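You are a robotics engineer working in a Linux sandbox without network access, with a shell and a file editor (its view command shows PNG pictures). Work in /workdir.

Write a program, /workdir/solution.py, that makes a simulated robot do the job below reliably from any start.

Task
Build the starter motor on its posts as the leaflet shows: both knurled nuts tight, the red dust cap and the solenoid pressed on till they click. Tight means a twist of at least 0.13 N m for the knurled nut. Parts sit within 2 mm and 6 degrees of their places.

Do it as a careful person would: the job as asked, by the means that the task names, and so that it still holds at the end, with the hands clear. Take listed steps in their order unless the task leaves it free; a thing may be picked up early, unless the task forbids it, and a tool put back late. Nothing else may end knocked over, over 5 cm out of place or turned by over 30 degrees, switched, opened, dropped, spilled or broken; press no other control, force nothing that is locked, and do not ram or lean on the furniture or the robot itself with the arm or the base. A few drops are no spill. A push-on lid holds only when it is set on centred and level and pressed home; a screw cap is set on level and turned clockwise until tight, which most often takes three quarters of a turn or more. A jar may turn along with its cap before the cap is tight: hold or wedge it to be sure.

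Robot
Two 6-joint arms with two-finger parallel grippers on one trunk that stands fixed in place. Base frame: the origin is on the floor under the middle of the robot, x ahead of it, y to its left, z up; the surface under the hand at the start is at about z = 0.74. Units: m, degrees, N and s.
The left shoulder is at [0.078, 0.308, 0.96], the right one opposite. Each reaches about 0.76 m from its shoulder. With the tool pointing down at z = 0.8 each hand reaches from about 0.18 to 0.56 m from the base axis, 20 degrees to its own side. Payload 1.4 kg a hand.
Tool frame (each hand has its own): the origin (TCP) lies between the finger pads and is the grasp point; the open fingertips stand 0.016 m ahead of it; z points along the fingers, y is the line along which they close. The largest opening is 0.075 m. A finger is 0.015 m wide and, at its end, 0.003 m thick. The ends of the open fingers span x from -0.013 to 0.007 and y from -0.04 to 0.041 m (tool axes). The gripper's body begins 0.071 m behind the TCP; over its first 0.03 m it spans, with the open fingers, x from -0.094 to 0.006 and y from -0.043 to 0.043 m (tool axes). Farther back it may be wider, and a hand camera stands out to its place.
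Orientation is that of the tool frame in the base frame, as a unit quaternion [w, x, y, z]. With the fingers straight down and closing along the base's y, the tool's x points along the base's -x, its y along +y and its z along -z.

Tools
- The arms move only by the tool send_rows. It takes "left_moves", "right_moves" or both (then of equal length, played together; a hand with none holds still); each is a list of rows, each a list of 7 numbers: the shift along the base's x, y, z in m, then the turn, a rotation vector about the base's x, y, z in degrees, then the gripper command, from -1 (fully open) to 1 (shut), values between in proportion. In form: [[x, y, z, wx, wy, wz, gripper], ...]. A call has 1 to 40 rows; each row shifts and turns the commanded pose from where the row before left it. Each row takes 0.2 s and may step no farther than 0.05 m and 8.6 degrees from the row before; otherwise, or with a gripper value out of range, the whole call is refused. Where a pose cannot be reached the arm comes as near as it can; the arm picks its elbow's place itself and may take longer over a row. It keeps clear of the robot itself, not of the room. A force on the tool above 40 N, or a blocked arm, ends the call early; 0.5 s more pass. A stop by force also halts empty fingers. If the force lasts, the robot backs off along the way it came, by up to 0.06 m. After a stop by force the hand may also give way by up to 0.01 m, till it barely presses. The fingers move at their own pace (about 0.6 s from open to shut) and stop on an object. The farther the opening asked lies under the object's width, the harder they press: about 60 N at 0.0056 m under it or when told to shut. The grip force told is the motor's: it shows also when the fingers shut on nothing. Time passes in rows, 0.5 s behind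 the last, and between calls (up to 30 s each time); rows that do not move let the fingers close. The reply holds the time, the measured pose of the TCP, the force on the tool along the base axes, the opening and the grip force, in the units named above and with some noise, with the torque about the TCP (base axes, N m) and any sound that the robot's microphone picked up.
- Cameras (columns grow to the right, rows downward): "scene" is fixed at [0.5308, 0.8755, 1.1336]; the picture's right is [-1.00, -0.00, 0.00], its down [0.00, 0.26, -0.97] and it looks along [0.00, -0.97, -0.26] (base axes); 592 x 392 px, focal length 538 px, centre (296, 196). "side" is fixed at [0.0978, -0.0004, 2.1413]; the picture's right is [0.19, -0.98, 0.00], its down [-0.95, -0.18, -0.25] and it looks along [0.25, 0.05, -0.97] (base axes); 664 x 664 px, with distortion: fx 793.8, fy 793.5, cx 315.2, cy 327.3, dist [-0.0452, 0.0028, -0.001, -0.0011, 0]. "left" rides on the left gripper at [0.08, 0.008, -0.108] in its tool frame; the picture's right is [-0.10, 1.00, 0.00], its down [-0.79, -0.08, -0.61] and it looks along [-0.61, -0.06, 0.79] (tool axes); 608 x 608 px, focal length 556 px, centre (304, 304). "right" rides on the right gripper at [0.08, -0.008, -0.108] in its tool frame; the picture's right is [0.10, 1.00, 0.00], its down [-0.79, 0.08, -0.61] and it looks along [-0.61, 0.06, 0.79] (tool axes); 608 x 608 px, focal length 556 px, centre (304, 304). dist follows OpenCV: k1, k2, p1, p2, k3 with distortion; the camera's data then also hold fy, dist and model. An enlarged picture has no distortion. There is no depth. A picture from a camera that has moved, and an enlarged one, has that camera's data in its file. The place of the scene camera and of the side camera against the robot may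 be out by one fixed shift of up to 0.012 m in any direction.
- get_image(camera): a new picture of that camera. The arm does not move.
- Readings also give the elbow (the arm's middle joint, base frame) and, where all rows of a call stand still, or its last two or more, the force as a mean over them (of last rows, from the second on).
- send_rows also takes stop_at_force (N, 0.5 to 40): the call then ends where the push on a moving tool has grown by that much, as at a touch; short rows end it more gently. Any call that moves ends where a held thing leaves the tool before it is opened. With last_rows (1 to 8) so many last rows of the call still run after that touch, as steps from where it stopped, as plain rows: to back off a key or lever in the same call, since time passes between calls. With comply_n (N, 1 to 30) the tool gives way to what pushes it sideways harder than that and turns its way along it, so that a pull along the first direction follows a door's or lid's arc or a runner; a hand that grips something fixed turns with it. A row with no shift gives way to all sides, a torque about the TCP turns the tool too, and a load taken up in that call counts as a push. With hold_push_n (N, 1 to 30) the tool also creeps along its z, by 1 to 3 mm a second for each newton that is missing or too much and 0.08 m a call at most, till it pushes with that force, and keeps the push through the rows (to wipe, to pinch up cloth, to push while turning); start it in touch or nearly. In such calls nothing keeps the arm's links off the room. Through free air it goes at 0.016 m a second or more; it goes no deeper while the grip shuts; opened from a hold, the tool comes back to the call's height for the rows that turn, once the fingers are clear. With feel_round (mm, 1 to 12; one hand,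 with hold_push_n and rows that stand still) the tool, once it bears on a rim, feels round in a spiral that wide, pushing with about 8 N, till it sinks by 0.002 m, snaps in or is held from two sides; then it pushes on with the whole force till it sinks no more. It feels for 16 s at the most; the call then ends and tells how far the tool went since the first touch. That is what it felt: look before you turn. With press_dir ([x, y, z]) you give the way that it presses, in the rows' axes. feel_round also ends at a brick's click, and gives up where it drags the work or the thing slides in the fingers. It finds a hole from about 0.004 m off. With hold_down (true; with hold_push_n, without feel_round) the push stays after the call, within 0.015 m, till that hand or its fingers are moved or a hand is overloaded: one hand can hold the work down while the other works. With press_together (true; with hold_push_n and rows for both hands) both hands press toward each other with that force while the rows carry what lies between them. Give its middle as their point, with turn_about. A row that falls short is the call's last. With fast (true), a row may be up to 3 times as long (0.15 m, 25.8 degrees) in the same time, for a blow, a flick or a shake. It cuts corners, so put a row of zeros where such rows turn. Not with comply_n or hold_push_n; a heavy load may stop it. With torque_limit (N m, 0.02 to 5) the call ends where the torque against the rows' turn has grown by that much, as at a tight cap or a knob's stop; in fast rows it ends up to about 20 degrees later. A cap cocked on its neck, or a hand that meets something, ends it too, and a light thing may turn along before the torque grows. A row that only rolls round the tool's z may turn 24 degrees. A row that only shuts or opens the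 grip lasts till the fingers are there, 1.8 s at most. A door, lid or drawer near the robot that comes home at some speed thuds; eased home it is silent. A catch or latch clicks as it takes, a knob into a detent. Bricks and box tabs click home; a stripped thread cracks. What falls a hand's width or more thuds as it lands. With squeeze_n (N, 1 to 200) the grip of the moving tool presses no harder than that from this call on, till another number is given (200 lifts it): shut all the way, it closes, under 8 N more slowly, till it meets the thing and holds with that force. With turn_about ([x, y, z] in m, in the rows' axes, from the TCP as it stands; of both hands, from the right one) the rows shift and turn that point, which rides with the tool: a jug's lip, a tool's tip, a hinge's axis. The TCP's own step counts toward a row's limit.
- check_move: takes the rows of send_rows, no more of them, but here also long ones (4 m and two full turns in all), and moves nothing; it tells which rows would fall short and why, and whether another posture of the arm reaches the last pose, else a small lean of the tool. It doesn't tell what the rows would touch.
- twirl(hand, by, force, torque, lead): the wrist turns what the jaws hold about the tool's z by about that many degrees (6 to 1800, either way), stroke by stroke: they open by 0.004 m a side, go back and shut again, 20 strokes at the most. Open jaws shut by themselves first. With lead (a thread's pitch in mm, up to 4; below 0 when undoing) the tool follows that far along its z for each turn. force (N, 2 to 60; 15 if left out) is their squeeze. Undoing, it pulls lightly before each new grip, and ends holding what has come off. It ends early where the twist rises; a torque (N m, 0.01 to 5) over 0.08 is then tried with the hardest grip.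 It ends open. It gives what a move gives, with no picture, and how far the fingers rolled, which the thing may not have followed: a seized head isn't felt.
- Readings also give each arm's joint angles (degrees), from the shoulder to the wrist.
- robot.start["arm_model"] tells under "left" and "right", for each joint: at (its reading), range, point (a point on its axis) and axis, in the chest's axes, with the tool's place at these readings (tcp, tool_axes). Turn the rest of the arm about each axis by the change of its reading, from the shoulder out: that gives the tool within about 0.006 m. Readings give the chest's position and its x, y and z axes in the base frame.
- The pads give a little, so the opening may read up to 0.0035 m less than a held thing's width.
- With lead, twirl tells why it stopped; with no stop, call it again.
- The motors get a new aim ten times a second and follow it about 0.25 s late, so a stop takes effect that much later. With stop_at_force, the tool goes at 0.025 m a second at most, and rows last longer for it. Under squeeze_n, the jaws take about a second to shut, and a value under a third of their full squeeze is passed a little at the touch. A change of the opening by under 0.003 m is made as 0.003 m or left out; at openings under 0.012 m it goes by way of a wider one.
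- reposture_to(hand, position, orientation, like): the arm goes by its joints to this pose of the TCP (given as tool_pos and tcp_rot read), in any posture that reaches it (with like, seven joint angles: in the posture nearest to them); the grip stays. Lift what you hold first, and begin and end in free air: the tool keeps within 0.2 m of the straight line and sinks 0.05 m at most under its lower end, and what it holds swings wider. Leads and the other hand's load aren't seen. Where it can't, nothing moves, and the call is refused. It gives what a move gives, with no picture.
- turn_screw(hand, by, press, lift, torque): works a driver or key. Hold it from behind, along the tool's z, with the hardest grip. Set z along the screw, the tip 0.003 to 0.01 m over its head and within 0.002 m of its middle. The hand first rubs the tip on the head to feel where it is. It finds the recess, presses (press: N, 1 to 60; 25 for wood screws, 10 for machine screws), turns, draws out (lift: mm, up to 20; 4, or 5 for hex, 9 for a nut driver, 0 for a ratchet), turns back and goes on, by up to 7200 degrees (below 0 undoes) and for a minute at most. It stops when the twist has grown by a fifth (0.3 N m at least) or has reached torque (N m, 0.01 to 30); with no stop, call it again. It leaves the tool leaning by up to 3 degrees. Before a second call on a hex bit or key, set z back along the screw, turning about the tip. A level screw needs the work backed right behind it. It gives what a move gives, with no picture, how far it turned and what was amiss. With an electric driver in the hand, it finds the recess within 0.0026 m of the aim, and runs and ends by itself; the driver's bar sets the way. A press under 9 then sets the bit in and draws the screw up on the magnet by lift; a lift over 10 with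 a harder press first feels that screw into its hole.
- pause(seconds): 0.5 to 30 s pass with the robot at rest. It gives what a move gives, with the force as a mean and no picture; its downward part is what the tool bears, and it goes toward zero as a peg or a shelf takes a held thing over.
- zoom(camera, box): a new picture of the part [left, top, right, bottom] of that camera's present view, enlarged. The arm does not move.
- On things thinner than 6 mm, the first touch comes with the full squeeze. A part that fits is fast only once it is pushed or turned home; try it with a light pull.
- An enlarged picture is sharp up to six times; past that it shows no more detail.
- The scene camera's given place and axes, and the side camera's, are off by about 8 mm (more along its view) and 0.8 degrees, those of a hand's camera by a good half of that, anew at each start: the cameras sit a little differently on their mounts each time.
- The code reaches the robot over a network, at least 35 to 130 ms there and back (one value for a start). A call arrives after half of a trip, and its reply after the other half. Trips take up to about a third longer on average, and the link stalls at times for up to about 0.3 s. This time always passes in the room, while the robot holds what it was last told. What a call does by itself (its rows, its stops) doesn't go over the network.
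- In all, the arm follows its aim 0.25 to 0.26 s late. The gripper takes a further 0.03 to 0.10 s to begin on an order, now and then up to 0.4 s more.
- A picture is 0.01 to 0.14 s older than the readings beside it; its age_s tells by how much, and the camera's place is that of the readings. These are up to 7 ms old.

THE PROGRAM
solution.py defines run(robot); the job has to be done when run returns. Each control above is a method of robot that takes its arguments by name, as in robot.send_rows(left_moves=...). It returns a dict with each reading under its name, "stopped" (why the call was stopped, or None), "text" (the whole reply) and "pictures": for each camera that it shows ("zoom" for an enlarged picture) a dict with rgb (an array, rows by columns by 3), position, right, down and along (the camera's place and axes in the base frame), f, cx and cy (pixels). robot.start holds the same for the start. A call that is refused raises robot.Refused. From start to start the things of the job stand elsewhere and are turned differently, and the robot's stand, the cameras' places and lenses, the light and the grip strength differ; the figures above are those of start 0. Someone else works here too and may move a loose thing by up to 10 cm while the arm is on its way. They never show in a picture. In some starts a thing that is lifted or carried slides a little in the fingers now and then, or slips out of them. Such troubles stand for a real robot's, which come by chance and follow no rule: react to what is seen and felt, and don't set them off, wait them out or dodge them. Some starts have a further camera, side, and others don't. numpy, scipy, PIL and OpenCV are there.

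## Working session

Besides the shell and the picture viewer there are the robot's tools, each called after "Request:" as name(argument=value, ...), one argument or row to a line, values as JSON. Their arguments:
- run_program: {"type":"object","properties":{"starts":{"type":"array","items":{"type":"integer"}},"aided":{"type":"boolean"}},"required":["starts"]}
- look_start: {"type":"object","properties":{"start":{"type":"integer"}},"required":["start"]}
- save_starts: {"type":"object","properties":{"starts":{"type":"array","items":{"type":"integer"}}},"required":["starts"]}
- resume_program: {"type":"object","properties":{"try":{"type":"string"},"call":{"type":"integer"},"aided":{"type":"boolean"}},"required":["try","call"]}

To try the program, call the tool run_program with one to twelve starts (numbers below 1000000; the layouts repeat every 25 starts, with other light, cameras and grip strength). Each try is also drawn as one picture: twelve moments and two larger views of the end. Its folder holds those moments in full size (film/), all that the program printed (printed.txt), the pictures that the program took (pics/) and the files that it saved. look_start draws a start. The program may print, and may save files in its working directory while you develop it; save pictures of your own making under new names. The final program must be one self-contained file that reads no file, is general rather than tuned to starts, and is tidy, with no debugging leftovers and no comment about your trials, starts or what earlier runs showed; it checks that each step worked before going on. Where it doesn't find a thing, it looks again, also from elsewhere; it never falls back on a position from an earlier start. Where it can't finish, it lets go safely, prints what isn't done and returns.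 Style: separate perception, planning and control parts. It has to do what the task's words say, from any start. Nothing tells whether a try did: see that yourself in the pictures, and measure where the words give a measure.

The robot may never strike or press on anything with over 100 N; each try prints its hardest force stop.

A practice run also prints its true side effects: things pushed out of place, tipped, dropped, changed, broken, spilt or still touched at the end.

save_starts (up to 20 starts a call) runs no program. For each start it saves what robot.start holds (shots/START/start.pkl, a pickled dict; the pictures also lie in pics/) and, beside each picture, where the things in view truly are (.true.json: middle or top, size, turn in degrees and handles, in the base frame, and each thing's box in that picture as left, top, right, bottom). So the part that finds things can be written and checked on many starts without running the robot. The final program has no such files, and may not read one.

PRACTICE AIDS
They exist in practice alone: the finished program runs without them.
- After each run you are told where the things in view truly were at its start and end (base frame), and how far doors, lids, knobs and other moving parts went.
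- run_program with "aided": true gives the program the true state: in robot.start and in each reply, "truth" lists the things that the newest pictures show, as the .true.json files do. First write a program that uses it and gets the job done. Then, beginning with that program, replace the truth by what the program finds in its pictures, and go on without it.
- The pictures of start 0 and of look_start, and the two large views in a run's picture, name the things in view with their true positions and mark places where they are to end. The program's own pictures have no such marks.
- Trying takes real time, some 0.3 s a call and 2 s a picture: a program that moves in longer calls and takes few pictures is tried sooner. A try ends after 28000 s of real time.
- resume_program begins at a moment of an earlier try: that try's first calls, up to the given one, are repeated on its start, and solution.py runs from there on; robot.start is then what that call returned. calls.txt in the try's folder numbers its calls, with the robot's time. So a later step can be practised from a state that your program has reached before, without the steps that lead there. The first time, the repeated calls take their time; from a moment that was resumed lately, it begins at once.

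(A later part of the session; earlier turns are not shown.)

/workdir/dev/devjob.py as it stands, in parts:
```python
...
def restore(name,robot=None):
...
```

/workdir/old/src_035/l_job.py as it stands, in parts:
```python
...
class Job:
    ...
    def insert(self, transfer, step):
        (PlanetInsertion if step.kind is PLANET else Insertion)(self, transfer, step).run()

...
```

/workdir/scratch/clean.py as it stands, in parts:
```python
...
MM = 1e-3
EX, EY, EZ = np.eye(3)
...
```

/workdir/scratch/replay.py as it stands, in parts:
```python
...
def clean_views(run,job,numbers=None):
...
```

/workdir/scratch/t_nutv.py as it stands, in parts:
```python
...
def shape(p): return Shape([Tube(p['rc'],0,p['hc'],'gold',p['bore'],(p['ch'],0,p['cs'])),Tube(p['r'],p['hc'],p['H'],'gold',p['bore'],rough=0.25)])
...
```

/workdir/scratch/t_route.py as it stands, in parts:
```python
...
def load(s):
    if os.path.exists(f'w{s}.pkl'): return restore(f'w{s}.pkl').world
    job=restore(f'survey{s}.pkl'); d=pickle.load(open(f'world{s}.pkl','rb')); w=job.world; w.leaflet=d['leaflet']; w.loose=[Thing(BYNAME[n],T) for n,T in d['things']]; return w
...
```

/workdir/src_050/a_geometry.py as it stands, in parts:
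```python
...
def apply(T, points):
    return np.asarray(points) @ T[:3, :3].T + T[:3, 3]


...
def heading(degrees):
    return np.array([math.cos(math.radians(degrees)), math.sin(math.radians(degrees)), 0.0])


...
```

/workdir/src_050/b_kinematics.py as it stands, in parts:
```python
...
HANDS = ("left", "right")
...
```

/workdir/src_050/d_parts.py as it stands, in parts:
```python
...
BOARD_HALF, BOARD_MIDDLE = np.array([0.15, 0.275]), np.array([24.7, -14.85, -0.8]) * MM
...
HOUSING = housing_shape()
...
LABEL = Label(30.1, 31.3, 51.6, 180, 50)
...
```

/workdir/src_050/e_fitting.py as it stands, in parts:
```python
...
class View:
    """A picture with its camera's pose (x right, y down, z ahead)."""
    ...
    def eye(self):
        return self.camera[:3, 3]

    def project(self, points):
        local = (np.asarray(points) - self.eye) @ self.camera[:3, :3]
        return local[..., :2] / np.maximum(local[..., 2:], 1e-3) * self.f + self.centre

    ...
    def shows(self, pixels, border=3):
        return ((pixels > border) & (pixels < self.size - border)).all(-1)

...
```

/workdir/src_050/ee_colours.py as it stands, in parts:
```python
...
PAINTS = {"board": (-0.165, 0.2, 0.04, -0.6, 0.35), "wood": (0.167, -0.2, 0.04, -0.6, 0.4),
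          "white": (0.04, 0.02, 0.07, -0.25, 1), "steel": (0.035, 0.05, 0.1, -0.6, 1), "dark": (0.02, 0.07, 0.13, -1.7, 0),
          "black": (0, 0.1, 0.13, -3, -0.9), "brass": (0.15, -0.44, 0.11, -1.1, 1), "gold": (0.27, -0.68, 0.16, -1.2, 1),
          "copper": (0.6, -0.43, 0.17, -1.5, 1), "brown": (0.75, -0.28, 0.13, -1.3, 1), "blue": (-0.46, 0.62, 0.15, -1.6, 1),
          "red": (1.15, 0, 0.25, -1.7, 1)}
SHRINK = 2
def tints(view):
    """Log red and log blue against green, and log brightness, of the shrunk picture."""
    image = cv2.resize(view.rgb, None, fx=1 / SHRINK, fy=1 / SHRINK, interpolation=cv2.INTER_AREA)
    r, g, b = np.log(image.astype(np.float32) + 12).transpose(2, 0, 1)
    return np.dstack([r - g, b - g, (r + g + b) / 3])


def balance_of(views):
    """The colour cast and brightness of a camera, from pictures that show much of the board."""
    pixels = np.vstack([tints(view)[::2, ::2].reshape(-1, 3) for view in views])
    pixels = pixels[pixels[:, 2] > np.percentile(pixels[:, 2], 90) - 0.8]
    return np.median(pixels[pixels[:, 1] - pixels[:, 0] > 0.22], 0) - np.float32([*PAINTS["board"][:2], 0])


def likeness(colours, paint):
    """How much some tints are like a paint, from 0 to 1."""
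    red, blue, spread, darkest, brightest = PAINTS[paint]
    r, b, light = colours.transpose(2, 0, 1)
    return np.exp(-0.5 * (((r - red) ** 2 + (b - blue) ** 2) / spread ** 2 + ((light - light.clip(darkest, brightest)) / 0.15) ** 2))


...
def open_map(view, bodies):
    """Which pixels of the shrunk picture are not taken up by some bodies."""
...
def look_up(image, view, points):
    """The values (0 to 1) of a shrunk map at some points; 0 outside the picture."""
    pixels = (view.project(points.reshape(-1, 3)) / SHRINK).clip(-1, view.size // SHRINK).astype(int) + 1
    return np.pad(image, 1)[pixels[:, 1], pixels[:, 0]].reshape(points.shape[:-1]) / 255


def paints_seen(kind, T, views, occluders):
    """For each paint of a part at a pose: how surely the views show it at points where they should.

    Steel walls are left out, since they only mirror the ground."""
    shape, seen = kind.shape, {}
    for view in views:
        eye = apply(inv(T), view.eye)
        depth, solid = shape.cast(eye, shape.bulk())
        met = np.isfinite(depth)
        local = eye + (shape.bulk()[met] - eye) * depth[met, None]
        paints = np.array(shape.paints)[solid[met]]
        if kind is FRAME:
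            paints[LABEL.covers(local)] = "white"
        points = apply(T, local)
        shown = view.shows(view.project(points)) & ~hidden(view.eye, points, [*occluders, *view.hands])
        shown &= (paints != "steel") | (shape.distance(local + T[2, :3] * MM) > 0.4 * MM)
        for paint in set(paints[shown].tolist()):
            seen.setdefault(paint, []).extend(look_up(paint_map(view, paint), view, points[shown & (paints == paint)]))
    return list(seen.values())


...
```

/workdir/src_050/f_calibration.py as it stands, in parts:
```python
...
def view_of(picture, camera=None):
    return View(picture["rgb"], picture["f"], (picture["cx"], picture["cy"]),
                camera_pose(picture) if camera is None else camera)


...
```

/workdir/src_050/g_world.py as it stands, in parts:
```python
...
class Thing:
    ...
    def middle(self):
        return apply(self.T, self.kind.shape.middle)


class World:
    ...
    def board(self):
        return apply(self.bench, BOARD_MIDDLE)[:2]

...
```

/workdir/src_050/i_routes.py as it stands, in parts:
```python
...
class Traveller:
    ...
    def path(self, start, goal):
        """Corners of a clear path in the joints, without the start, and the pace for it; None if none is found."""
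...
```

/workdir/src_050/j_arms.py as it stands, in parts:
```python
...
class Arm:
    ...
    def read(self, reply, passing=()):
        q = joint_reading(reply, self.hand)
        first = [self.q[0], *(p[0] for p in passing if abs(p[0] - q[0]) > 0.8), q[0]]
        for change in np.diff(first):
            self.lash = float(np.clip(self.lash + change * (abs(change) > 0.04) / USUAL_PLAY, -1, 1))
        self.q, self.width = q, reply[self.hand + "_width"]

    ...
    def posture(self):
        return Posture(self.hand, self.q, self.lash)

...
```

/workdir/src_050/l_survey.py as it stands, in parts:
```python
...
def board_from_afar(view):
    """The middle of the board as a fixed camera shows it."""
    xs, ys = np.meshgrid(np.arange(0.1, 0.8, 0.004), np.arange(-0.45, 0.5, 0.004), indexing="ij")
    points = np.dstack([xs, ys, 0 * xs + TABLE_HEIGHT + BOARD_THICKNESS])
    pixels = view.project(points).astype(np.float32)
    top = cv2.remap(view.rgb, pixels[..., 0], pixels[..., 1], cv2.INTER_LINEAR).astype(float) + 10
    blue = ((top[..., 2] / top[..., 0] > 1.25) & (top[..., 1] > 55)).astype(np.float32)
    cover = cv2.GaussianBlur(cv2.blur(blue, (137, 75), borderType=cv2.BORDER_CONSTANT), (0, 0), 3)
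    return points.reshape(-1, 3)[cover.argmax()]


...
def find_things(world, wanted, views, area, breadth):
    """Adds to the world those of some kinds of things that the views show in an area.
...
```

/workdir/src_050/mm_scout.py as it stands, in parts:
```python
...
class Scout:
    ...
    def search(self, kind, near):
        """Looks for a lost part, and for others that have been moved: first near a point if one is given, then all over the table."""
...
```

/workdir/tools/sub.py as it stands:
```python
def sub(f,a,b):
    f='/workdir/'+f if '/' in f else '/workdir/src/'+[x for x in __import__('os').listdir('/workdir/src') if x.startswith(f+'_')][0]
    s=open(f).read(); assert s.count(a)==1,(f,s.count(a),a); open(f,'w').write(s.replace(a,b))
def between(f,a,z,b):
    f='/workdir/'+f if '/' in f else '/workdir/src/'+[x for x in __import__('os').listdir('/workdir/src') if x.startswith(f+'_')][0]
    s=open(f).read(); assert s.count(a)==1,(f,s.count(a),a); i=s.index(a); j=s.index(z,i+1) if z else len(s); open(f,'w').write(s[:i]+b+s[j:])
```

```bash
cd /workdir/scratch; grep -n "\.rgb" ../src/*.py | cut -c1-170; grep -n "BOARD_MIDDLE\|BOARD_HALF\|BOARD_TOP" ../src/d_parts.py; cat > t_afar.py <<'E'
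from replay import *
seen={}
for d in sorted(glob.glob('/workdir/runs/*_start*')):
    s=int(d.split('start')[1]); f=d+'/pics/000_scene.png'
    if s not in seen and os.path.exists(f) and os.path.exists(d+'/pics/000_left.png') and d[14:17]>='040': seen[s]=f
def scene(s):
    f=seen[s]; j=json.load(open(f[:-4]+'.json')); j['rgb']=cv2.imread(f)[:,:,::-1].copy(); return view_of(j)
if __name__=='__main__':
    out=[]
    for s in sorted(seen):
        v=scene(s); m=board_from_afar(v)
        P=m+np.array([(x,y,0) for x in np.arange(-.13,.13,.01) for y in np.arange(-.25,.25,.01)]); u=v.project(P); u=u[v.shows(u)].astype(int)
        c=v.rgb[u[:,1],u[:,0]].astype(float)+10; r=np.log(c[:,2]/c[:,0]); out.append((np.percentile(r,65),s,np.median(c[:,1]),m[:2]))
    out.sort(key=lambda o:o[0]); print(len(out))
    for o in out[:8]+out[-3:]: print('%.2f'%o[0],*o[1:])
    print('green',min(o[2] for o in out))
E
python3 t_afar.py
```

```text
../src/e_fitting.py:10:        self.rgb, self.f, self.centre, self.camera = rgb, f, np.array(centre, float), camera
../src/e_fitting.py:40:        image = np.log(self.rgb.astype(np.float32) + 30)
../src/ee_colours.py:15:    image = cv2.resize(view.rgb, None, fx=1 / SHRINK, fy=1 / SHRINK, interpolation=cv2.INTER_AREA)
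../src/ee_colours.py:106:        light = np.log(view.rgb[rows, columns].mean(2) + 12)
../src/k_sight.py:45:        view = View(lens.rgb, lens.f, lens.centre, tool @ self.calibration.mount(hand))
../src/k_sight.py:55:            whole = View(lens.rgb, lens.f, lens.centre, camera)
../src/k_sight.py:78:        fit = fit_fingers(View(view.rgb, view.f, view.centre, camera), self.rig.arms[hand].width,
../src/l_survey.py:18:    top = cv2.remap(view.rgb, pixels[..., 0], pixels[..., 1], cv2.INTER_LINEAR).astype(float) + 10
5:BOARD_HALF, BOARD_MIDDLE = np.array([0.15, 0.275]), np.array([24.7, -14.85, -0.8]) * MM
52:BOARD_TOP = Shape([box(-150, 150, -275, 275, -1.2, -1, "board").placed(pose(p=BOARD_MIDDLE))])
80
0.29 51 140.0 [0.46 0.03]
0.31 23 120.0 [0.37 0.05]
0.31 43 187.0 [ 0.39 -0.01]
0.33 84 157.0 [0.46 0.05]
0.33 83 151.0 [0.44 0.01]
0.33 25 221.0 [ 0.5  -0.03]
0.33 64 168.0 [0.46 0.06]
0.33 40 147.0 [0.51 0.07]
0.47 12 127.5 [0.44 0.04]
0.48 21 119.0 [ 0.41 -0.01]
0.55 63 137.0 [0.46 0.06]
green 117.0
```

```bash
cd /workdir; python3 - <<'E'
import sys; sys.path.insert(0,'tools')
from sub import *
sub('l','''    blue = ((top[..., 2] / top[..., 0] > 1.25) & (top[..., 1] > 55)).astype(np.float32)
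''','''    blueness = top[..., 2] / top[..., 0] * (top[..., 1] > 55)
    blue = (blueness > min(1.25, 0.88 * np.percentile(blueness, 90))).astype(np.float32)
''')
between('ee','def balance_of(views):','def likeness(','')
sub('ee','''def paints_seen(kind''','''def balance_of(views, bench):
    """The colour cast and brightness of a camera, from the tint that some of its views give the board."""
    shares = np.array(list(itertools.product(np.linspace(-0.9, 0.9, 30), repeat=2)))
    points, colours = apply(bench, BOARD_MIDDLE + shares * BOARD_HALF @ np.eye(2, 3)), []
    for view in views:
        shown = look_up(open_map(view, [(HOUSING, bench)]), view, points) > 0.5
        columns, rows = (view.project(points[shown]) / SHRINK).astype(int).T
        colours.append(tints(view)[rows, columns])
    return np.median(np.vstack(colours), 0) - np.float32([*PAINTS["board"][:2], 0])


def paints_seen(kind''')
sub('mm','balance_of(views)','balance_of(views, self.world.bench)')
E
head -3 src/e_fitting.py; sed -n 10,24p src/ee_colours.py; cd scratch; python3 t_afar.py; cat > t_bal2.py <<'E'
from replay import *
import t_afar
for s in sorted(t_afar.seen):
    v=t_afar.scene(s); m=board_from_afar(v); r=[]
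    for k in (-0.2,0.15):
        v2=View((v.rgb*np.exp([-k/2,0,k/2])).clip(0,255).astype(np.uint8),v.f,v.centre,v.camera); r.append(np.linalg.norm(board_from_afar(v2)-m)/MM)
    if max(r)>15: print('cast moves',s,np.round(r))
for f in open('surveys.txt').read().split():
    job=restore('/workdir/runs/'+f); V=job.saved['views']; o=[]
    for h in HANDS:
        vs=[v for v in V if v.posture.hand==h]; b=balance_of(vs[:3],job.world.bench); b2=balance_of(vs[3:],job.world.bench)
        d=b-job.sight.balances[h]
        if np.abs(d*[1,1,.3]).max()>0.02 or np.abs((b2-b)*[1,1,.2]).max()>0.03: print(f[:12],h,b,'new-old',d,'rest-new',b2-b)
E
python3 t_bal2.py
```

```text
from d_parts import *

EDGE_BIAS = 0.08 * MM
SHRINK = 2


def tints(view):
    """Log red and log blue against green, and log brightness, of the shrunk picture."""
    image = cv2.resize(view.rgb, None, fx=1 / SHRINK, fy=1 / SHRINK, interpolation=cv2.INTER_AREA)
    r, g, b = np.log(image.astype(np.float32) + 12).transpose(2, 0, 1)
    return np.dstack([r - g, b - g, (r + g + b) / 3])


def likeness(colours, paint):
    """How much some tints are like a paint, from 0 to 1."""
    red, blue, spread, darkest, brightest = PAINTS[paint]
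    r, b, light = colours.transpose(2, 0, 1)
    return np.exp(-0.5 * (((r - red) ** 2 + (b - blue) ** 2) / spread ** 2 + ((light - light.clip(darkest, brightest)) / 0.15) ** 2))
80
0.29 51 140.0 [0.46 0.03]
0.31 23 120.0 [0.37 0.05]
0.31 43 187.0 [ 0.39 -0.01]
0.33 84 157.0 [0.46 0.05]
0.33 83 151.0 [0.44 0.01]
0.33 25 221.0 [ 0.5  -0.03]
0.33 64 168.0 [0.46 0.06]
0.33 40 147.0 [0.51 0.07]
0.47 12 127.5 [0.44 0.04]
0.48 21 119.0 [ 0.41 -0.01]
0.55 63 137.0 [0.46 0.06]
green 117.0
040_start12/ right [-0.1  -0.03  4.94] new-old [ 0.   -0.   -0.02] rest-new [ 0.02 -0.01 -0.18]
040_start16/ left [-0.06 -0.06  5.15] new-old [ 0.   -0.   -0.04] rest-new [ 0.01  0.   -0.18]
040_start16/ right [-0.05 -0.04  4.95] new-old [ 0.   -0.   -0.03] rest-new [ 0.14 -0.1  -0.51]
040_start18/ left [-0.05 -0.02  5.16] new-old [ 0. -0.  0.] rest-new [ 0.02 -0.02 -0.16]
040_start19/ right [-0.04 -0.04  4.98] new-old [ 0.   -0.   -0.01] rest-new [ 0.16 -0.13 -1.07]
040_start20/ left [-0.09 -0.01  4.84] new-old [ 0.   -0.   -0.01] rest-new [ 0.02 -0.01 -0.15]
040_start20/ right [-0.03 -0.04  4.93] new-old [ 0.   -0.   -0.03] rest-new [ 0.04 -0.02 -0.14]
040_start21/ right [-0.08 -0.03  5.02] new-old [ 0.   -0.01 -0.02] rest-new [ 0.01 -0.   -0.18]
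040_start8/f right [-0.01 -0.05  5.  ] new-old [ 0.   -0.   -0.02] rest-new [ 0.04 -0.02 -0.31]
041_start31/ right [-0.06 -0.05  5.  ] new-old [ 0.   -0.   -0.02] rest-new [ 0.13 -0.06 -0.85]
041_start33/ right [-0.02 -0.07  5.01] new-old [ 0.   -0.   -0.03] rest-new [ 0.03 -0.02 -0.14]
041_start36/ left [-0.05 -0.04  4.98] new-old [ 0.01 -0.   -0.01] rest-new [ 0.08 -0.02 -0.12]
041_start38/ right [-0.07 -0.06  5.04] new-old [ 0.   -0.   -0.02] rest-new [ 0.2  -0.09 -1.3 ]
041_start39/ right [-0.   -0.07  5.14] new-old [ 0.   -0.   -0.01] rest-new [ 0.17 -0.13 -1.14]
041_start42/ right [-0.05 -0.06  4.93] new-old [ 0.   -0.   -0.01] rest-new [ 0.16 -0.09 -1.17]
041_start43/ left [-0.06 -0.07  5.06] new-old [-0.   -0.   -0.01] rest-new [ 0.07 -0.03 -0.3 ]
041_start47/ right [-0.03 -0.06  4.94] new-old [ 0.   -0.   -0.02] rest-new [ 0.24 -0.17 -1.2 ]
041_start48/ left [-0.04 -0.04  5.17] new-old [ 0.   -0.   -0.01] rest-new [ 0.01 -0.01 -0.21]
043_start25/ left [-0.03 -0.04  4.94] new-old [-0. -0.  0.] rest-new [ 0.22 -0.16 -0.39]
043_start26/ left [-0.06 -0.03  5.07] new-old [ 0.   -0.   -0.03] rest-new [ 0.08 -0.03 -0.19]
043_start28/ right [ 0.02 -0.07  4.83] new-old [ 0.   -0.   -0.02] rest-new [ 0.23 -0.18 -0.85]
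043_start32/ left [-0.07 -0.01  4.92] new-old [ 0. -0.  0.] rest-new [ 0.06 -0.04 -0.3 ]
043_start34/ right [-0.07 -0.01  4.92] new-old [ 0.01 -0.01 -0.03] rest-new [ 0.05 -0.03 -0.24]
043_start45/ right [-0.04 -0.07  4.94] new-old [ 0.   -0.   -0.03] rest-new [ 0.06 -0.03 -0.28]
045_start61/ left [-0.09 -0.05  4.8 ] new-old [ 0.   -0.01 -0.01] rest-new [ 0.03 -0.02 -0.1 ]
045_start66/ right [-0.04 -0.04  4.87] new-old [ 0.   -0.   -0.02] rest-new [ 0.04 -0.02 -0.08]
045_start67/ right [-0.03 -0.04  5.02] new-old [ 0.   -0.   -0.02] rest-new [ 0.09 -0.01 -1.11]
045_start69/ right [-0.06 -0.02  5.15] new-old [ 0.01 -0.01 -0.01] rest-new [ 0.14 -0.08 -0.53]
045_start72/ right [-0.02 -0.05  5.01] new-old [ 0.   -0.   -0.03] rest-new [ 0.23 -0.18 -1.12]
045_start73/ right [-0.07 -0.04  4.95] new-old [ 0.01 -0.   -0.02] rest-new [ 0.05 -0.02 -0.22]
049_start50/ left [-0.05 -0.06  4.97] new-old [ 0.   -0.   -0.01] rest-new [ 0.23 -0.2  -0.73]
049_start71/ left [-0.04 -0.04  5.17] new-old [ 0.   -0.   -0.02] rest-new [ 0.01  0.   -0.15]
049_start78/ right [-0.06 -0.03  5.08] new-old [ 0. -0.  0.] rest-new [ 0.03 -0.02 -0.08]
049_start79/ right [-0.02 -0.05  5.09] new-old [ 0.01 -0.   -0.04] rest-new [ 0.06 -0.04 -0.22]
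049_start84/ right [-0.01 -0.08  5.05] new-old [ 0.01 -0.01 -0.02] rest-new [ 0.03 -0.01 -0.19]
051_start89/ right [ 0.08 -0.11  4.98] new-old [ 0.03 -0.12  0.31] rest-new [ 0.11 -0.09 -0.44]
```

```bash
cd /workdir/scratch; cat > t_89b.py <<'E'
from replay import *
for new in (0,1):
    job=restore('/workdir/runs/051_start89/find060.pkl'); w=job.world; devnote.HOOK[0]=lambda *a,**k:None
    V=clean_views('050_start89',job,{n:None for n in range(1,56)})
    bal=balance_of([V[n] for n in (12,15,17)],w.bench) if new else np.float32([.05,.1,4.67])
    for v in V.values():
        if v.posture.hand=='right': v.balance=bal
    k,h=find_things(w,job.saved['kinds'],list(V.values()),job.saved['area'],1)
    print(bal,'missing',[x.name for x in k],', '.join('%s %.2f %s'%(t.kind.name.split()[-1],t.score,(t.middle[:2]/MM).round().astype(int)) for t in w.loose))
E
python3 t_89b.py
```

```text
[0.05 0.1  4.67] missing [] frame 0.64 [594 196], cap 0.82 [364 -30], armature 0.78 [480 412], gear 0.78 [634 275], plate 0.78 [403 238], solenoid 0.65 [ 362 -213], drive 0.76 [590 -10], plate 0.74 [303 225], bracket 0.70 [341 371], plunger 0.75 [523 -84], fork 0.63 [538  79], carrier 0.40 [ 625 -150], nut 0.88 [321  44], nut 0.82 [277 -81], gear 0.80 [ 414 -114], spring 0.63 [335 120], gear 0.51 [276   6], gear 0.50 [639 -74]
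[ 0.08 -0.11  5.  ] missing [] frame 0.76 [596 195], cap 0.82 [364 -30], armature 0.78 [480 412], plate 0.78 [403 238], gear 0.78 [634 275], solenoid 0.67 [ 362 -213], drive 0.76 [590 -10], plate 0.75 [303 225], bracket 0.74 [341 371], plunger 0.75 [523 -84], fork 0.65 [539  77], carrier 0.60 [ 625 -150], nut 0.88 [321  44], nut 0.82 [277 -81], gear 0.80 [ 414 -114], gear 0.80 [639 -74], gear 0.80 [276   6], spring 0.59 [335 120]
```

```bash
cd /workdir; python3 - <<'E'
from PIL import Image, ImageDraw
import glob
fs=sorted(glob.glob('runs/050_start*/film.png'))
W,H=420,280
o=Image.new('RGB',(W*4,H*3))
for i,f in enumerate(fs):
    d=f[:-9]; g=sorted(glob.glob(d+'/film/*.png'))[-1]; im=Image.open(g).convert('RGB')
    if i==0: print(im.size)
    im=im.resize((W,H)); ImageDraw.Draw(im).text((3,3),d[9:],fill='yellow'); o.paste(im,(i%4*W,i//4*H))
o.save('scratch/o.png')
E
```

```text
(640, 400)
```

View /workdir/scratch/o.png

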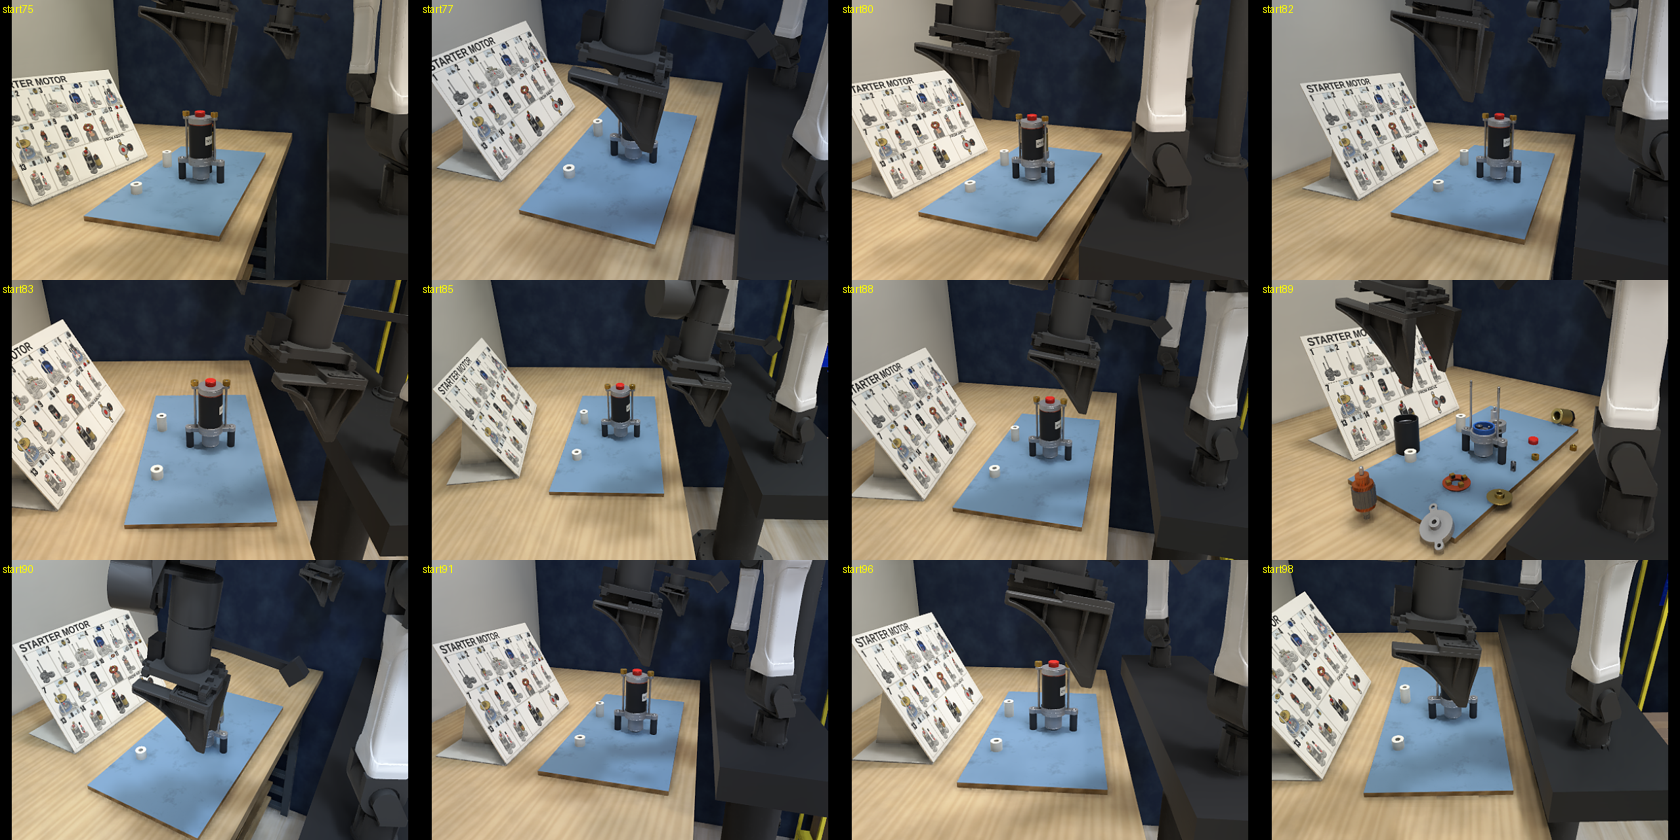

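```bash
cd /workdir; sed -n 1,215p src/o_insertion.py
```

```text
from n_handling import *


class Insertion(Placing):
    """Takes a held part down onto its seat, watched by both hands' cameras.

    Heights are those of the part's foot, in mm above the board. It is let go at last, which may be raised up to highest."""

    def __init__(self, job, transfer):
        super().__init__(job, transfer)
        self.step = self.site.step
        self.gate = self.step.gates[0]
        self.last, self.highest = self.step.seat[2] + self.give.lift / MM, self.step.seat[2] + self.step.slide
        self.watchers, self.steady, self.base_turns = [self.hand], False, [0]
        self.least_opening = self.give.opening

    @property
    def seat(self):
        """The seat, right under the middle of the tight spot that is next."""
        drift = self.world.drift(self.step, self.gate.height + self.gate.lead)
        return shifted(self.world.bench @ seat_pose(self.step), drift * self.gate.on_base)

    def tool_at(self, height):
        return raised(self.tool_for(self.world.leaning(self.step, self.seat)), EZ * (height - self.step.seat[2]) * MM)

    def offset(self, lead=0):
        """Where a point on the part's axis is: its miss across, and the height of the foot."""
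        point = apply(inv(self.seat) @ self.tool @ self.load.T, EZ * lead * MM) / MM
        return point + EZ * (self.step.seat[2] - lead)

    @property
    def height(self):
        return self.offset()[2]

    def point(self, height):
        return self.seat[:3, 3] + EZ * (height - self.step.seat[2]) * MM

    def look(self, height):
        """Measures the part against the motor."""
        views, load = self.sight.motor_views(self.watchers, self.point(height)), self.load
        fit = self.sight.measure_load(self.hand, views, self.steady)
        if self.step.base:
            self.sight.measure_built(self.world.built_part(self.step.base), views, self.base_turns)
        note("load", views, [(load.kind.shape, fit.seen_at), (self.world.motor_shape(), [self.world.bench] * 2)], fit=fit,
             anchors=np.array([v.anchor_score for v in views]), moved=motion_between(self.tool @ load.T, fit.T, fit.T[:3, 3]))
        if not any(view.anchored for view in views):
            raise Stuck("the motor can't be made out")
        if fit.score > 0.4:
            load.T, load.score, self.steady = inv(self.tool) @ fit.T, fit.score, True
        elif fit.count > 20:
            raise Stuck(f"the {load.kind.name} can't be made out in the hand")

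    def has_room(self):
        """Whether the hand has room on the way down, with the part lying in it as it does."""
        tools = np.array([self.tool_at(height) for height in np.linspace(self.gate.height + 3, self.last, 5)])
        width = self.load.width
        room = self.site.others.clearance(tools, width, np.r_[[width] * 4, self.least_opening], enough=MM)
        return room.min() > -1.2 * MM and solve_joints(self.hand, tools)[1].min() > 1.5

    def check_way(self):
        """Makes sure that the hand has room, by letting the part go sooner if need be."""
        while not self.has_room():
            if self.last >= self.highest:
                raise BadGrip(f"the {self.load.kind.name} has shifted in the hand")
            self.last = min(self.last + 3, self.highest)

    def align(self, above, aside):
        """Brings the part to a height over the next tight spot, so placed that the shoulder alone will swing it in."""
        height, lead, play, _ = self.gate
        rig, hand, dropped = self.rig, self.hand, self.last > height + 1
        if self.height > above + 10:
            rig.go_straight(hand, self.tool_at(above + 5), 0.008, rest=2, free=True)
        across = max((0.45 if dropped else 0.55) * play, 0.35)
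        tolerances = across, across, min(above - height - 1, 1.6), 2.0, 2.0, 1.5 if self.step.kind.period else 10
        for attempt in range(4 if dropped else 3):
            self.look(height + lead)
            self.check_way()
            sink = jacobian(hand, rig.joints(hand), self.point(height + lead))[:3, 1]
            goal = raised(self.tool_at(above), (sink / sink[2] * [1, 1, 0] * (above - height) * (not dropped) + aside) * MM)
            point = apply(self.load.T, EZ * lead * MM)
            note("miss", miss=rig.miss(hand, goal, point, tolerances) * in_metres(tolerances), foot=self.offset(lead))
            if rig.is_within(hand, goal, point, np.multiply(tolerances, 1.25 + 0.15 * attempt)):
                break
            rig.settle(hand, goal, point, tolerances, 7 if dropped else 5)

    def swing_down(self, depth, strain=0.7):
        """Lowers the part with the shoulder alone, until it is at a depth or bears on something."""
        rig, arm = self.rig, self.arm
        for _ in range(5):
            sink = jacobian(self.hand, rig.joints(self.hand), self.point(self.height))[2, 1]
            if self.height < depth + 1 or (arm.way[1] > 0 and arm.strain[1] > strain):
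                break
            rig.step_joints(self.hand, SHOULDER_JOINT * min(self.height - depth, 6) * MM / -sink, rest=1)
            note("swing", foot=self.offset(), strain=arm.strain)
        return self.height < depth + 1.4

    def wiggle(self, push, radius):
        """Bears down lightly and circles about the seat's axis."""
        self.arm.push, centre = push, self.tool_at(self.height)
        circle = [raised(centre, heading(a) * radius * MM * min(a / 270, 1, (900 - a) / 180)) for a in range(45, 901, 45)]
        self.rig.follow(self.hand, circle, rest=1)
        self.arm.push = 0.0
        note("wiggle", foot=self.offset(), strain=self.arm.strain)

    def enter(self, gate, depth):
        """Takes the part through a tight spot, feeling round for it where it does not go in at once."""
        self.gate = gate
        above = max(np.clip(self.height, gate.height + 2, gate.height + 3), self.last)
        for attempt, aside in enumerate((0 * EX, 0 * EX, EY, -EY, -EX, EX)):
            self.align(above, aside * gate.play)
            if self.last > gate.height + 1 or self.goes_in(depth, attempt):
                return
            self.rig.go_straight(self.hand, self.tool_at(above + 1), 0.004, rest=1)
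            self.steady = False
        raise Stuck(f"the {self.load.kind.name} does not go in")

    def goes_in(self, depth, attempt):
        if not self.swing_down(depth):
            self.wiggle(min(1.5 + attempt, 4), min(2 + 0.7 * attempt, 4))
        return self.height < depth + 1.4

    def lower(self):
        """Lets the part down where it is guided."""
        if self.last >= self.step.gates[-1].height - 2.5:
            return
        enough = self.last + (2.5 if self.last > self.step.seat[2] else 1.0)
        if self.height > enough + 3:
            self.rig.go_straight(self.hand, self.tool_at(self.last), 0.005, rest=1)
            note("down", foot=self.offset(), strain=self.arm.strain)
        for push in (1.5, 3):
            if self.height > enough and not self.swing_down(enough - 1.5):
                self.wiggle(push, 1.5)
        if self.height > self.highest + 3.5:
            raise Stuck(f"the {self.load.kind.name} does not go down")

    def approach(self):
        hand, kind, first = self.hand, self.step.kind, self.gate.height
        hover, lowest = self.tool_at(first + 12), self.tool_at(self.last)
        sweep = np.array([raised(hover, self.give.carry), hover, lowest, raised(lowest, self.give.way)])
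        self.mover.go_to(hand, sweep[0])
        self.mover.make_room(hand, sweep[:2])
        if np.linalg.norm(self.give.carry) > 0.03:
            self.sight.anchor(self.sight.picture(hand, self.point(first + 30), 0.12))
            self.rig.settle(hand, sweep[0], EZ * 12 * MM, (1.5, 1.5, 4, 1.2, 1.2, 2.5), 3)
        self.arm.exit = [tool[:3, 3] for tool in sweep[1::-1]]
        self.rig.go_straight(hand, hover, 0.012, rest=2, free=True)
        points = [heading(a) * kind.shape.girth + EZ * z for a in range(0, 360, 45) for z in (0.003, kind.height / 2)]
        self.watchers = self.mover.watch(hand, self.point(first + 3) + np.array(points), self.tool_at(first + 3), sweep)

    def descend(self):
        gates = self.step.gates
        for gate, floor in zip(gates, [gate.height + 2 for gate in gates[1:]] + [self.last]):
            if self.height > gate.height - 1 and self.last < gate.height + 4:
                self.enter(gate, max(gate.height - 3.5, floor, self.last))
        self.lower()

    def run(self):
        """Returns views of the seat after the hand has left it."""
        self.approach()
        self.descend()
        self.let_go(self.give.opening)
        self.withdraw(self.give.way)
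        return self.sight.seat_views(self.watchers, self.step)


class PlanetInsertion(Insertion):
    """A planet is let go once it is seen to have caught its pin, since the ring's rim stops the fingers there."""

    def __init__(self, job, transfer):
        super().__init__(job, transfer)
        self.rim, self.pin = self.step.gates
        self.last, self.highest = self.pin.height - 2, 0
        self.least_opening, self.stalls = self.load.width, 0

    def look(self, height):
        super().look(height)
        fingertips = apply(inv(self.load.T), gripper_points(np.array([self.arm.width]))[0])[:, 2].min() / MM
        self.last = max(self.rim.height - fingertips, self.pin.height - 2.5)

    def check_way(self):
        if self.last > self.pin.height - 0.7 or self.stalls > 3:
            raise BadGrip("the planet gear lies too deep in the hand")
        super().check_way()

    def has_caught(self):
        self.steady = False
        self.look(self.pin.height)
        x, y, height = self.offset()
        tilt = angle_between((self.tool @ self.load.T)[:3, 2], self.world.leaning(self.step, self.seat)[:3, 2])
        note("caught?", foot=self.offset(), tilt=tilt, last=self.last)
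        centred = self.steady and self.load.score > 0.5 and math.hypot(x, y) < 1.0
        caught = centred and height < self.pin.height - 0.7 and tilt < 7
        self.stalls += centred and not caught
        return caught

    def turn_carrier(self):
        """Cranks the carrier round to its place by the pin that the planet has caught. Tells whether it still has it."""
        for _ in range(5 * (self.world.count_built(PLANET) < 2)):
            error = self.world.carrier_turn
            if abs(error) < 3:
                break
            by = np.clip(-error, -15, 15)
            arm = self.seat[:3, 3] - self.world.bench[:3, 3]
            goal = raised(self.tool_at(self.last + 0.3), turn(EZ, by + 1.5 * np.sign(by)) @ arm - arm)
            self.rig.settle(self.hand, goal, self.load.T[:3, 3], (0.5, 0.5, 0.7, 3, 3, 10))
            self.base_turns = np.linspace(0, 1.2 * by, 5)
            caught, self.base_turns = self.has_caught(), [0]
            note("crank", before=error, after=self.world.carrier_turn)
            if not caught:
                return False
        return True

    def descend(self):
        for attempt in range(16):
            self.gate = self.rim if self.height > self.rim.height - 0.5 else self.pin
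```

```bash
cd /workdir; grep -n "FRAME" src/d_parts.py | cut -c1-220; python3 - <<'E'
import glob,re,numpy as np
out=[]
for f in sorted(glob.glob('runs/04[3-9]_start*/notes.txt')):
    t=open(f).read(); m=re.search(r'STEP s9 .*?STEP s10',t,re.S)
    if not m: continue
    L=[l for l in m.group(0).split('\n') if ' after ' in l]
    if L:
        mv=re.search(r'moved \[(.*?)\]',L[-1]).group(1).split(); out.append((f[5:16],round(float(mv[5]),1),len(L)))
print(out)
E
```

```text
111:FRAME = Kind("field frame", [Tube(30, 0, 80, "black", 26.36, (0.4, 0.4, 1.2, 1.2)),
136:KINDS = (PINION, FORK, RING, CARRIER, PLANET, COVER, ARMATURE, FRAME, BRUSH_PLATE, BRACKET, CAP, NUT, PLUNGER, SPRING,
155:         Step(FRAME, (0, 0, 63, 0), [Gate(170, 0, 4), Gate(112, 14, 2.2, True), Gate(76, 0, 1.5)], 4, ARMATURE),
[('043_start25', 3.4, 1), ('043_start26', -0.3, 1), ('043_start27', 0.1, 1), ('043_start28', -0.8, 1), ('043_start29', 0.2, 1), ('043_start30', -2.5, 1), ('043_start32', 0.0, 1), ('043_start34', -3.7, 1), ('043_start35', 1.4, 1), ('043_start40', -0.2, 1), ('043_start45', -2.9, 1), ('043_start46', 0.2, 1), ('045_start56', 0.1, 1), ('045_start58', 0.0, 1), ('045_start61', 0.3, 1), ('045_start63', -3.5, 1), ('045_start64', 0.3, 1), ('045_start66', -0.1, 1), ('045_start67', 0.0, 1), ('045_start68', -0.5, 1), ('045_start69', 0.6, 1), ('045_start72', 0.3, 1), ('045_start73', -0.2, 1), ('049_start52', -0.0, 1), ('049_start59', 0.1, 1), ('049_start65', 0.0, 1), ('049_start70', -3.6, 1), ('049_start76', -0.4, 1), ('049_start78', -0.2, 1), ('049_start79', 0.2, 1), ('049_start81', -0.0, 1), ('049_start84', 0.0, 1), ('049_start86', -0.1, 1)]
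```

```bash
cd /workdir; sed -n 108,114p src/d_parts.py; grep -n "LABEL" src/d_parts.py src/c_solids.py | head; grep -n "^class Label" -A32 src/c_solids.py; sed -n 140,255p src/k_sight.py
```

```text
                             Tube(4, 87, 102, "steel", bevels=(0, 1.2))],
                [Hold(24.6, 71, 87), Hold(42.4, 32, 64), Hold(8, 87, 101)], 480, squeeze=60, stands=False)
LABEL = Label(30.1, 31.3, 51.6, 180, 50)
FRAME = Kind("field frame", [Tube(30, 0, 80, "black", 26.36, (0.4, 0.4, 1.2, 1.2)),
                             Tube(26.36, 14, 66, "black", 22.2, (0, 0, 1.2, 1.2)), LABEL],
             [Hold(60, 0, 80), *walls(3.64, 66, 80, 28.2)], 460, period=360, squeeze=60)
BRUSH_PLATE = Kind("brush plate", [Tube(26, 0, 4, "brown", 13.25, (1,)), Tube(30, 4, 6, "brown", 13.25, (0.4, 0.4))]
src/d_parts.py:110:LABEL = Label(30.1, 31.3, 51.6, 180, 50)
src/d_parts.py:112:                             Tube(26.36, 14, 66, "black", 22.2, (0, 0, 1.2, 1.2)), LABEL],
113:class Label:
114-    """A sticker round the side of a tube, in mm and degrees. It has edges but no bulk."""
115-
116-    outline = True
117-
118-    def __init__(self, r, z0, z1, middle, half):
119-        self.r, self.z0, self.z1, self.middle, self.half = r * MM, z0 * MM, z1 * MM, middle, half
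120-
121-    def placed(self, T):
122-        return Label(self.r / MM, (self.z0 + T[2, 3]) / MM, (self.z1 + T[2, 3]) / MM, self.middle + yaw_of(T[:3, 0]), self.half)
123-
124-    def edges(self):
125-        out = np.array([heading(self.middle + a) for a in np.linspace(-self.half, self.half, 40)])
126-        for z in (self.z0, self.z1):
127-            yield out * self.r + EZ * z, np.cross(EZ, out), out, out, 0.0
128-        for end in (out[0], out[-1]):
129-            faces = np.tile(end, (16, 1))
130-            yield faces * self.r + np.outer(np.linspace(self.z0, self.z1, 16), EZ), 0 * faces + EZ, faces, faces, 0.0
131-
132-    def surface(self):
133-        return ()
134-
135-    def covers(self, points):
136-        x, y, z = points.T
137-        return ((np.hypot(x, y) > self.r - MM) & (z > self.z0) & (z < self.z1)
138-                & (np.abs(wrap(np.degrees(np.arctan2(y, x)) - self.middle)) < self.half))
139-
140-
141-def prism(outline, z0, z1, paint, **options):
142-    return Block([(x, y, z0) for x, y in outline], [(x, y, z1) for x, y in outline], paint, **options)
143-
144-
145-def box(x0, x1, y0, y1, z0, z1, paint, yaw=0.0, **options):
        view.doubt = fit.covariance(view.doubt_point) if view.anchored else doubt
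        if view.anchored:
            arm.fix = world.bench @ inv(fit.T)
        view.camera, view.hands = arm.fix @ view.camera, self.hands(view.posture.hand)
        view.anchor_score = fit.score
        return view.anchored

    def follow_motor(self, view):
        """Looks for the motor farther afield, in case the board has slid. Tells whether it was found."""
        world, shape, starts = self.world, self.world.motor_shape(), []
        for yaw in range(-12, 13, 3):
            T = world.bench @ pose(turn(EZ, yaw))
            merit, shift = slide_search(shape, T, view, 45, self.loads(), grain=1.0, most=300)
            starts.append((merit, slid(T, view, shift, view.doubt_point, level=True)))
        starts.sort(key=lambda start: -start[0])
        fit = max((fit_pose(shape, T, [view], stiffness((10, 10, 0.1), (0.05, 0.05, 4)), self.loads(), 4) for _, T in starts[:3]),
                  key=lambda fit: fit.score)
        note("motor", [view], [(shape, fit.seen_at)], fit=fit, moved=motion_between(world.bench, fit.T, world.bench[:3, 3]))
        found = fit.score > max(0.5, view.anchor_score + 0.15) and fit.count > 150
        if found:
            world.slide_board(pose(turn(EZ, yaw_of(fit.T[:3, 0])), [*fit.T[:2, 3], world.bench[2, 3]]))
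        return found

    def motor_views(self, hands, point, without=None):
        """Views of a point of the motor, placed by the motor itself, less a part whose place is in doubt."""
        views = [self.picture(hand, point, 0.07) for hand in hands]
        if not any([self.anchor(view, without) for view in views]) and any(self.follow_motor(view) for view in views[::-1]):
            for view in views:
                self.anchor(view, without)
        return views

    def seat_views(self, hands, step):
        """Views of the motor with a step's part on it, as is hoped."""
        part = Thing(step.kind, seat_pose(step))
        return self.motor_views(hands, apply(self.world.seat(step), EZ * step.kind.height), without=part)

    def measure_load(self, hand, views, steady):
        """Measures how a part lies in the hand. Unless it has been steady since the last look, it may have slid far."""
        load, tool = self.rig.arms[hand].load, self.rig.tool(hand)
        kind, expected, pads = load.kind, tool @ load.T, apply(tool, EZ * 10 * MM)
        occluders = self.world.motor()
        prior = stiffness((2, 0.7, 2), (1.5, 4, 2.5), tool[:3, :3])

        def fit(start):
            return fit_part(kind, start, views, prior, occluders, 2.0, apply(inv(start), pads), most=900)

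        def merit(found):
            return found.score - 0.004 * angle_between(found.T[:3, 2], expected[:3, 2]) - 4 * gap(found.T, expected)[0]

        best = fit(expected)
        if not steady and kind in (CARRIER, BRUSH_PLATE):
            turned = max(map(fit, best.T @ spins(wrap(np.arange(12, kind.period, 12), kind.period))), key=lambda found: found.score)
            best, expected = (turned, turned.T) if turned.score > best.score + 0.03 else (best, expected)
        if not steady or best.score < load.score - 0.1:
            shifts = np.array([(x, 0, z) for x in range(-12, 13, 2) for z in range(-10, 19, 2)]) @ tool[:3, :3].T * MM
            poses = poses_near(expected, pads, shifts, [turn(tool[:3, 1], a) for a in range(-24, 25, 4)])
            for start in likeliest_poses(kind.shape, poses, views, occluders, 1.2):
                if gap(start, best.T)[0] > 2 * MM or angle_between(start[:3, 2], best.T[:3, 2]) > 3:
                    best = max(best, fit(start), key=lambda found: merit(found) + 0.03 * (found is best))
        return best

    def measure_seated(self, kind, seat, views):
        """Measures a part that should be on its seat but may have stuck above it, have tipped or have turned."""
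        occluders = self.loads() + self.world.motor()
        middle = apply(seat, kind.shape.middle)

        def fit(start):
            return fit_part(kind, start, views, stiffness((1, 1, 2), (2.5, 2.5, 8)), occluders, 1.5)

        def merit(found):
            return found.score * min(found.count / 60, 1) - 8 * gap(found.T, seat)[0] - 0.003 * angle_between(found.T[:3, 2], EZ)

        starts = [shifted(seat, EZ * up * MM) for up in (0, 3, 6, 10)]
        starts += [seat @ pose(turn(EZ, a)) for a in range(-45, 61, 15) if a and kind in (CARRIER, BRUSH_PLATE)]
        best = max(map(fit, starts), key=merit)
        if best.score < 0.62 or gap(best.T, seat)[0] > 1.5 * MM:
            shifts = np.array(list(itertools.product(range(-6, 7, 2), range(-6, 7, 2), range(0, 15, 2)))) * MM
            turns = [np.eye(3)] + [turn(heading(a), tilt) for tilt in (7, 14) for a in range(0, 360, 45)]
            poses = poses_near(shifted(seat, EZ * 4 * MM), middle + EZ * 4 * MM, shifts - EZ * 4 * MM, turns)
            best = max(best, *map(fit, likeliest_poses(kind.shape, poses, views, occluders, 1.2)), key=merit)
        return best

    def measure_nut(self, nut, views):
        """Measures how high a nut is on its stud. It may have gone down since it was last seen."""
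        T, occluders = self.world.bench @ nut.T, self.world.motor(without=nut)
        return max((fit_pose(NUT.shape, shifted(T, -EZ * down * MM), views, stiffness((0.3, 0.3, 2), 1), occluders, 1.0)
                    for down in (0, 1.5, 3, 4.5, 6)), key=lambda fit: fit.score)

    def measure_built(self, thing, views, turns):
        """Measures anew a part of the motor that has play, and may have made one of some turns."""
        occluders = self.loads() + self.world.motor(without=thing)
        prior = stiffness(0.3, (0.3, 0.3, 4) if thing.kind is CARRIER else (1.5, 1.5, 4))
        fit = max((fit_pose(thing.kind.shape, start, views, prior, occluders, 1.2, EZ * 10 * MM, most=900)
                   for start in self.world.bench @ thing.T @ spins(turns)), key=lambda fit: fit.score)
        if fit.score > 0.45 and fit.count > 40:
            self.world.move_built(thing, inv(self.world.bench) @ fit.T)

    def measure_planets(self, views):
        """Measures by how much the carrier, with all its planets on, is turned from its place."""
        world, turns = self.world, self.world.carrier_turn + np.arange(-12, 13, 6)
        occluders = self.loads() + [body for body in world.motor() if body[0] is not PLANET.shape]
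        fit = max((fit_pose(PLANET_SET, start, views, stiffness(0.3, (0.3, 0.3, 6)), occluders, 1.2, EZ * 70 * MM, most=900)
                   for start in world.bench @ spins(turns)), key=lambda fit: fit.score)
        note("planets", views, [(PLANET_SET, fit.seen_at)], fit=fit, moved=motion_between(world.bench, fit.T, apply(world.bench, EZ * 70 * MM)))
        if fit.score < 0.4 or fit.count < 60 or not any(view.anchored for view in views):
            raise Stuck("the planet gears can't be made out")
        world.turn_carrier(yaw_of((inv(world.bench) @ fit.T)[:3, 0]))

    def measure_thing(self, thing, view, reach):
        """Measures a loose part that may be off by reach (mm), as it lies on the ground."""
        shape = thing.kind.shape
        occluders = self.loads() + self.world.bodies(without=thing)
        _, shift = slide_search(shape, thing.T, view, reach, occluders, grain=0.5, most=300)
        start = swung(thing.T, view, shift, thing.middle)
        prior = stiffness((4, 4, 0.7), (3, 3, 6))
        return fit_part(thing.kind, start, [view], prior, occluders, 2.5, expected=thing.T, most=900)
```

```bash
cd /workdir/scratch; cat > t_lab.py <<'E'
from replay import *
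import re
from scipy.ndimage import map_coordinates
A=np.arange(100,260,0.25); Z=np.arange(26,57,0.25)*MM
rows=[];ims=[]
for f in sorted(glob.glob('/workdir/runs/04[3-9]_start*/notes.txt')):
    t=open(f).read(); m=re.search(r'STEP s9 .*?STEP s10',t,re.S)
    if not m: continue
    L=[l for l in m.group(0).split('\n') if ' after ' in l or ' load ' in l]
    res=[]
    for l in L[-3:]:
        n=int(l.split()[0]); d=pickle.load(open(f[:-9]+'n/%03d.pkl'%n,'rb')); e=[None,None]
        for v,T in zip(d['views'],d['shapes'][0]):
            N=np.array([heading(a) for a in A]); P=apply(T,N[None]*LABEL.r+Z[:,None,None]*EZ)
            fac=((v.eye-P)*(N@T[:3,:3].T)).sum(2)/np.linalg.norm(v.eye-P,axis=2); u=v.project(P.reshape(-1,3)).reshape(*P.shape[:2],2)
            g=map_coordinates(v.rgb.mean(2),[u[...,1]-.5,u[...,0]-.5],order=1,cval=np.nan); g[fac<0.2]=np.nan
            if ' after ' in l and np.isfinite(g).mean()>0.5 and len(ims)<12: ims.append(np.nan_to_num(g)[::-1])
            with np.errstate(all='ignore'):
                band=(Z>.033)&(Z<.050); pr=np.percentile(g[band],80,axis=0)
            dp=np.convolve(np.gradient(pr),np.ones(5)/5,'same')
            for k,(c,s) in enumerate(((130,1),(230,-1))):
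                w=np.abs(A-c)<9
                if np.isfinite(dp[w]).all() and (s*dp[w]).max()>3: e[k]=round(float(A[w][(s*dp[w]).argmax()]-c),2)
        res.append(e)
    print(f[14:25],res)
cv2.imwrite('o.png',np.vstack([np.hstack(ims[i:i+2]) for i in range(0,len(ims)-1,2)]))
E
python3 t_lab.py 2>&1 | tail -40
```

```text
[ WARN:0@4.299] global loadsave.cpp:1063 imwrite_ Unsupported depth image for selected encoder is fallbacked to CV_8U.
043_start25 [[None, 0.0], [None, 0.0], [0.0, None]]
043_start26 [[None, 0.0], [None, 0.0], [None, 0.0]]
043_start27 [[3.5, 0.0], [3.5, 0.0], [None, 0.0]]
043_start28 [[None, 0.0], [None, 0.0], [None, 0.0]]
043_start29 [[0.25, -2.5], [0.0, -2.5], [0.0, None]]
043_start30 [[0.25, -3.0], [0.25, -3.0], [None, -0.25]]
043_start32 [[3.75, 0.25], [3.5, 0.0], [None, 0.0]]
043_start34 [[-0.25, -3.75], [-0.25, -3.25], [None, 0.0]]
043_start35 [[0.0, None], [0.0, None], [0.0, None]]
043_start40 [[3.0, 0.0], [3.25, 0.0], [None, 0.0]]
043_start45 [[0.25, -3.0], [0.0, -3.25], [None, 0.0]]
043_start46 [[None, None], [None, None], [None, 0.25]]
045_start56 [[None, 0.0], [None, 0.0], [None, 0.0]]
045_start58 [[None, -0.25], [None, -0.25], [None, -0.25]]
045_start61 [[0.25, None], [0.25, None], [0.0, None]]
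045_start63 [[0.0, None], [0.0, None], [None, 0.0]]
045_start64 [[None, -0.25], [None, -0.25], [None, -0.25]]
045_start66 [[3.5, 0.0], [3.5, 0.0], [3.75, 0.0]]
045_start67 [[None, -0.25], [None, -0.25], [None, -0.25]]
045_start68 [[None, -0.25], [None, -0.25], [None, 0.0]]
045_start69 [[None, 0.0], [None, 0.0], [None, 0.0]]
045_start72 [[0.0, -2.25], [0.0, -2.25], [0.0, None]]
045_start73 [[3.5, 0.0], [3.5, 0.0], [None, 0.0]]
049_start52 [[3.5, 0.0], [3.5, 0.0], [None, 0.0]]
049_start59 [[3.75, 0.0], [3.75, 0.0], [3.5, 0.0]]
049_start65 [[3.25, 0.0], [3.5, 0.0], [None, 0.0]]
049_start70 [[0.0, -3.5], [0.0, -3.75], [None, 0.0]]
049_start76 [[None, 0.0], [None, 0.0], [None, -0.25]]
049_start78 [[None, 0.0], [None, 0.0], [None, None]]
049_start79 [[0.25, -2.25], [0.25, -2.5], [0.0, None]]
049_start81 [[None, -0.25], [None, -0.25], [None, 0.0]]
049_start84 [[3.75, 0.25], [3.75, 0.25], [None, 0.0]]
049_start86 [[0.0, -3.25], [0.0, -3.25], [0.0, None]]
```

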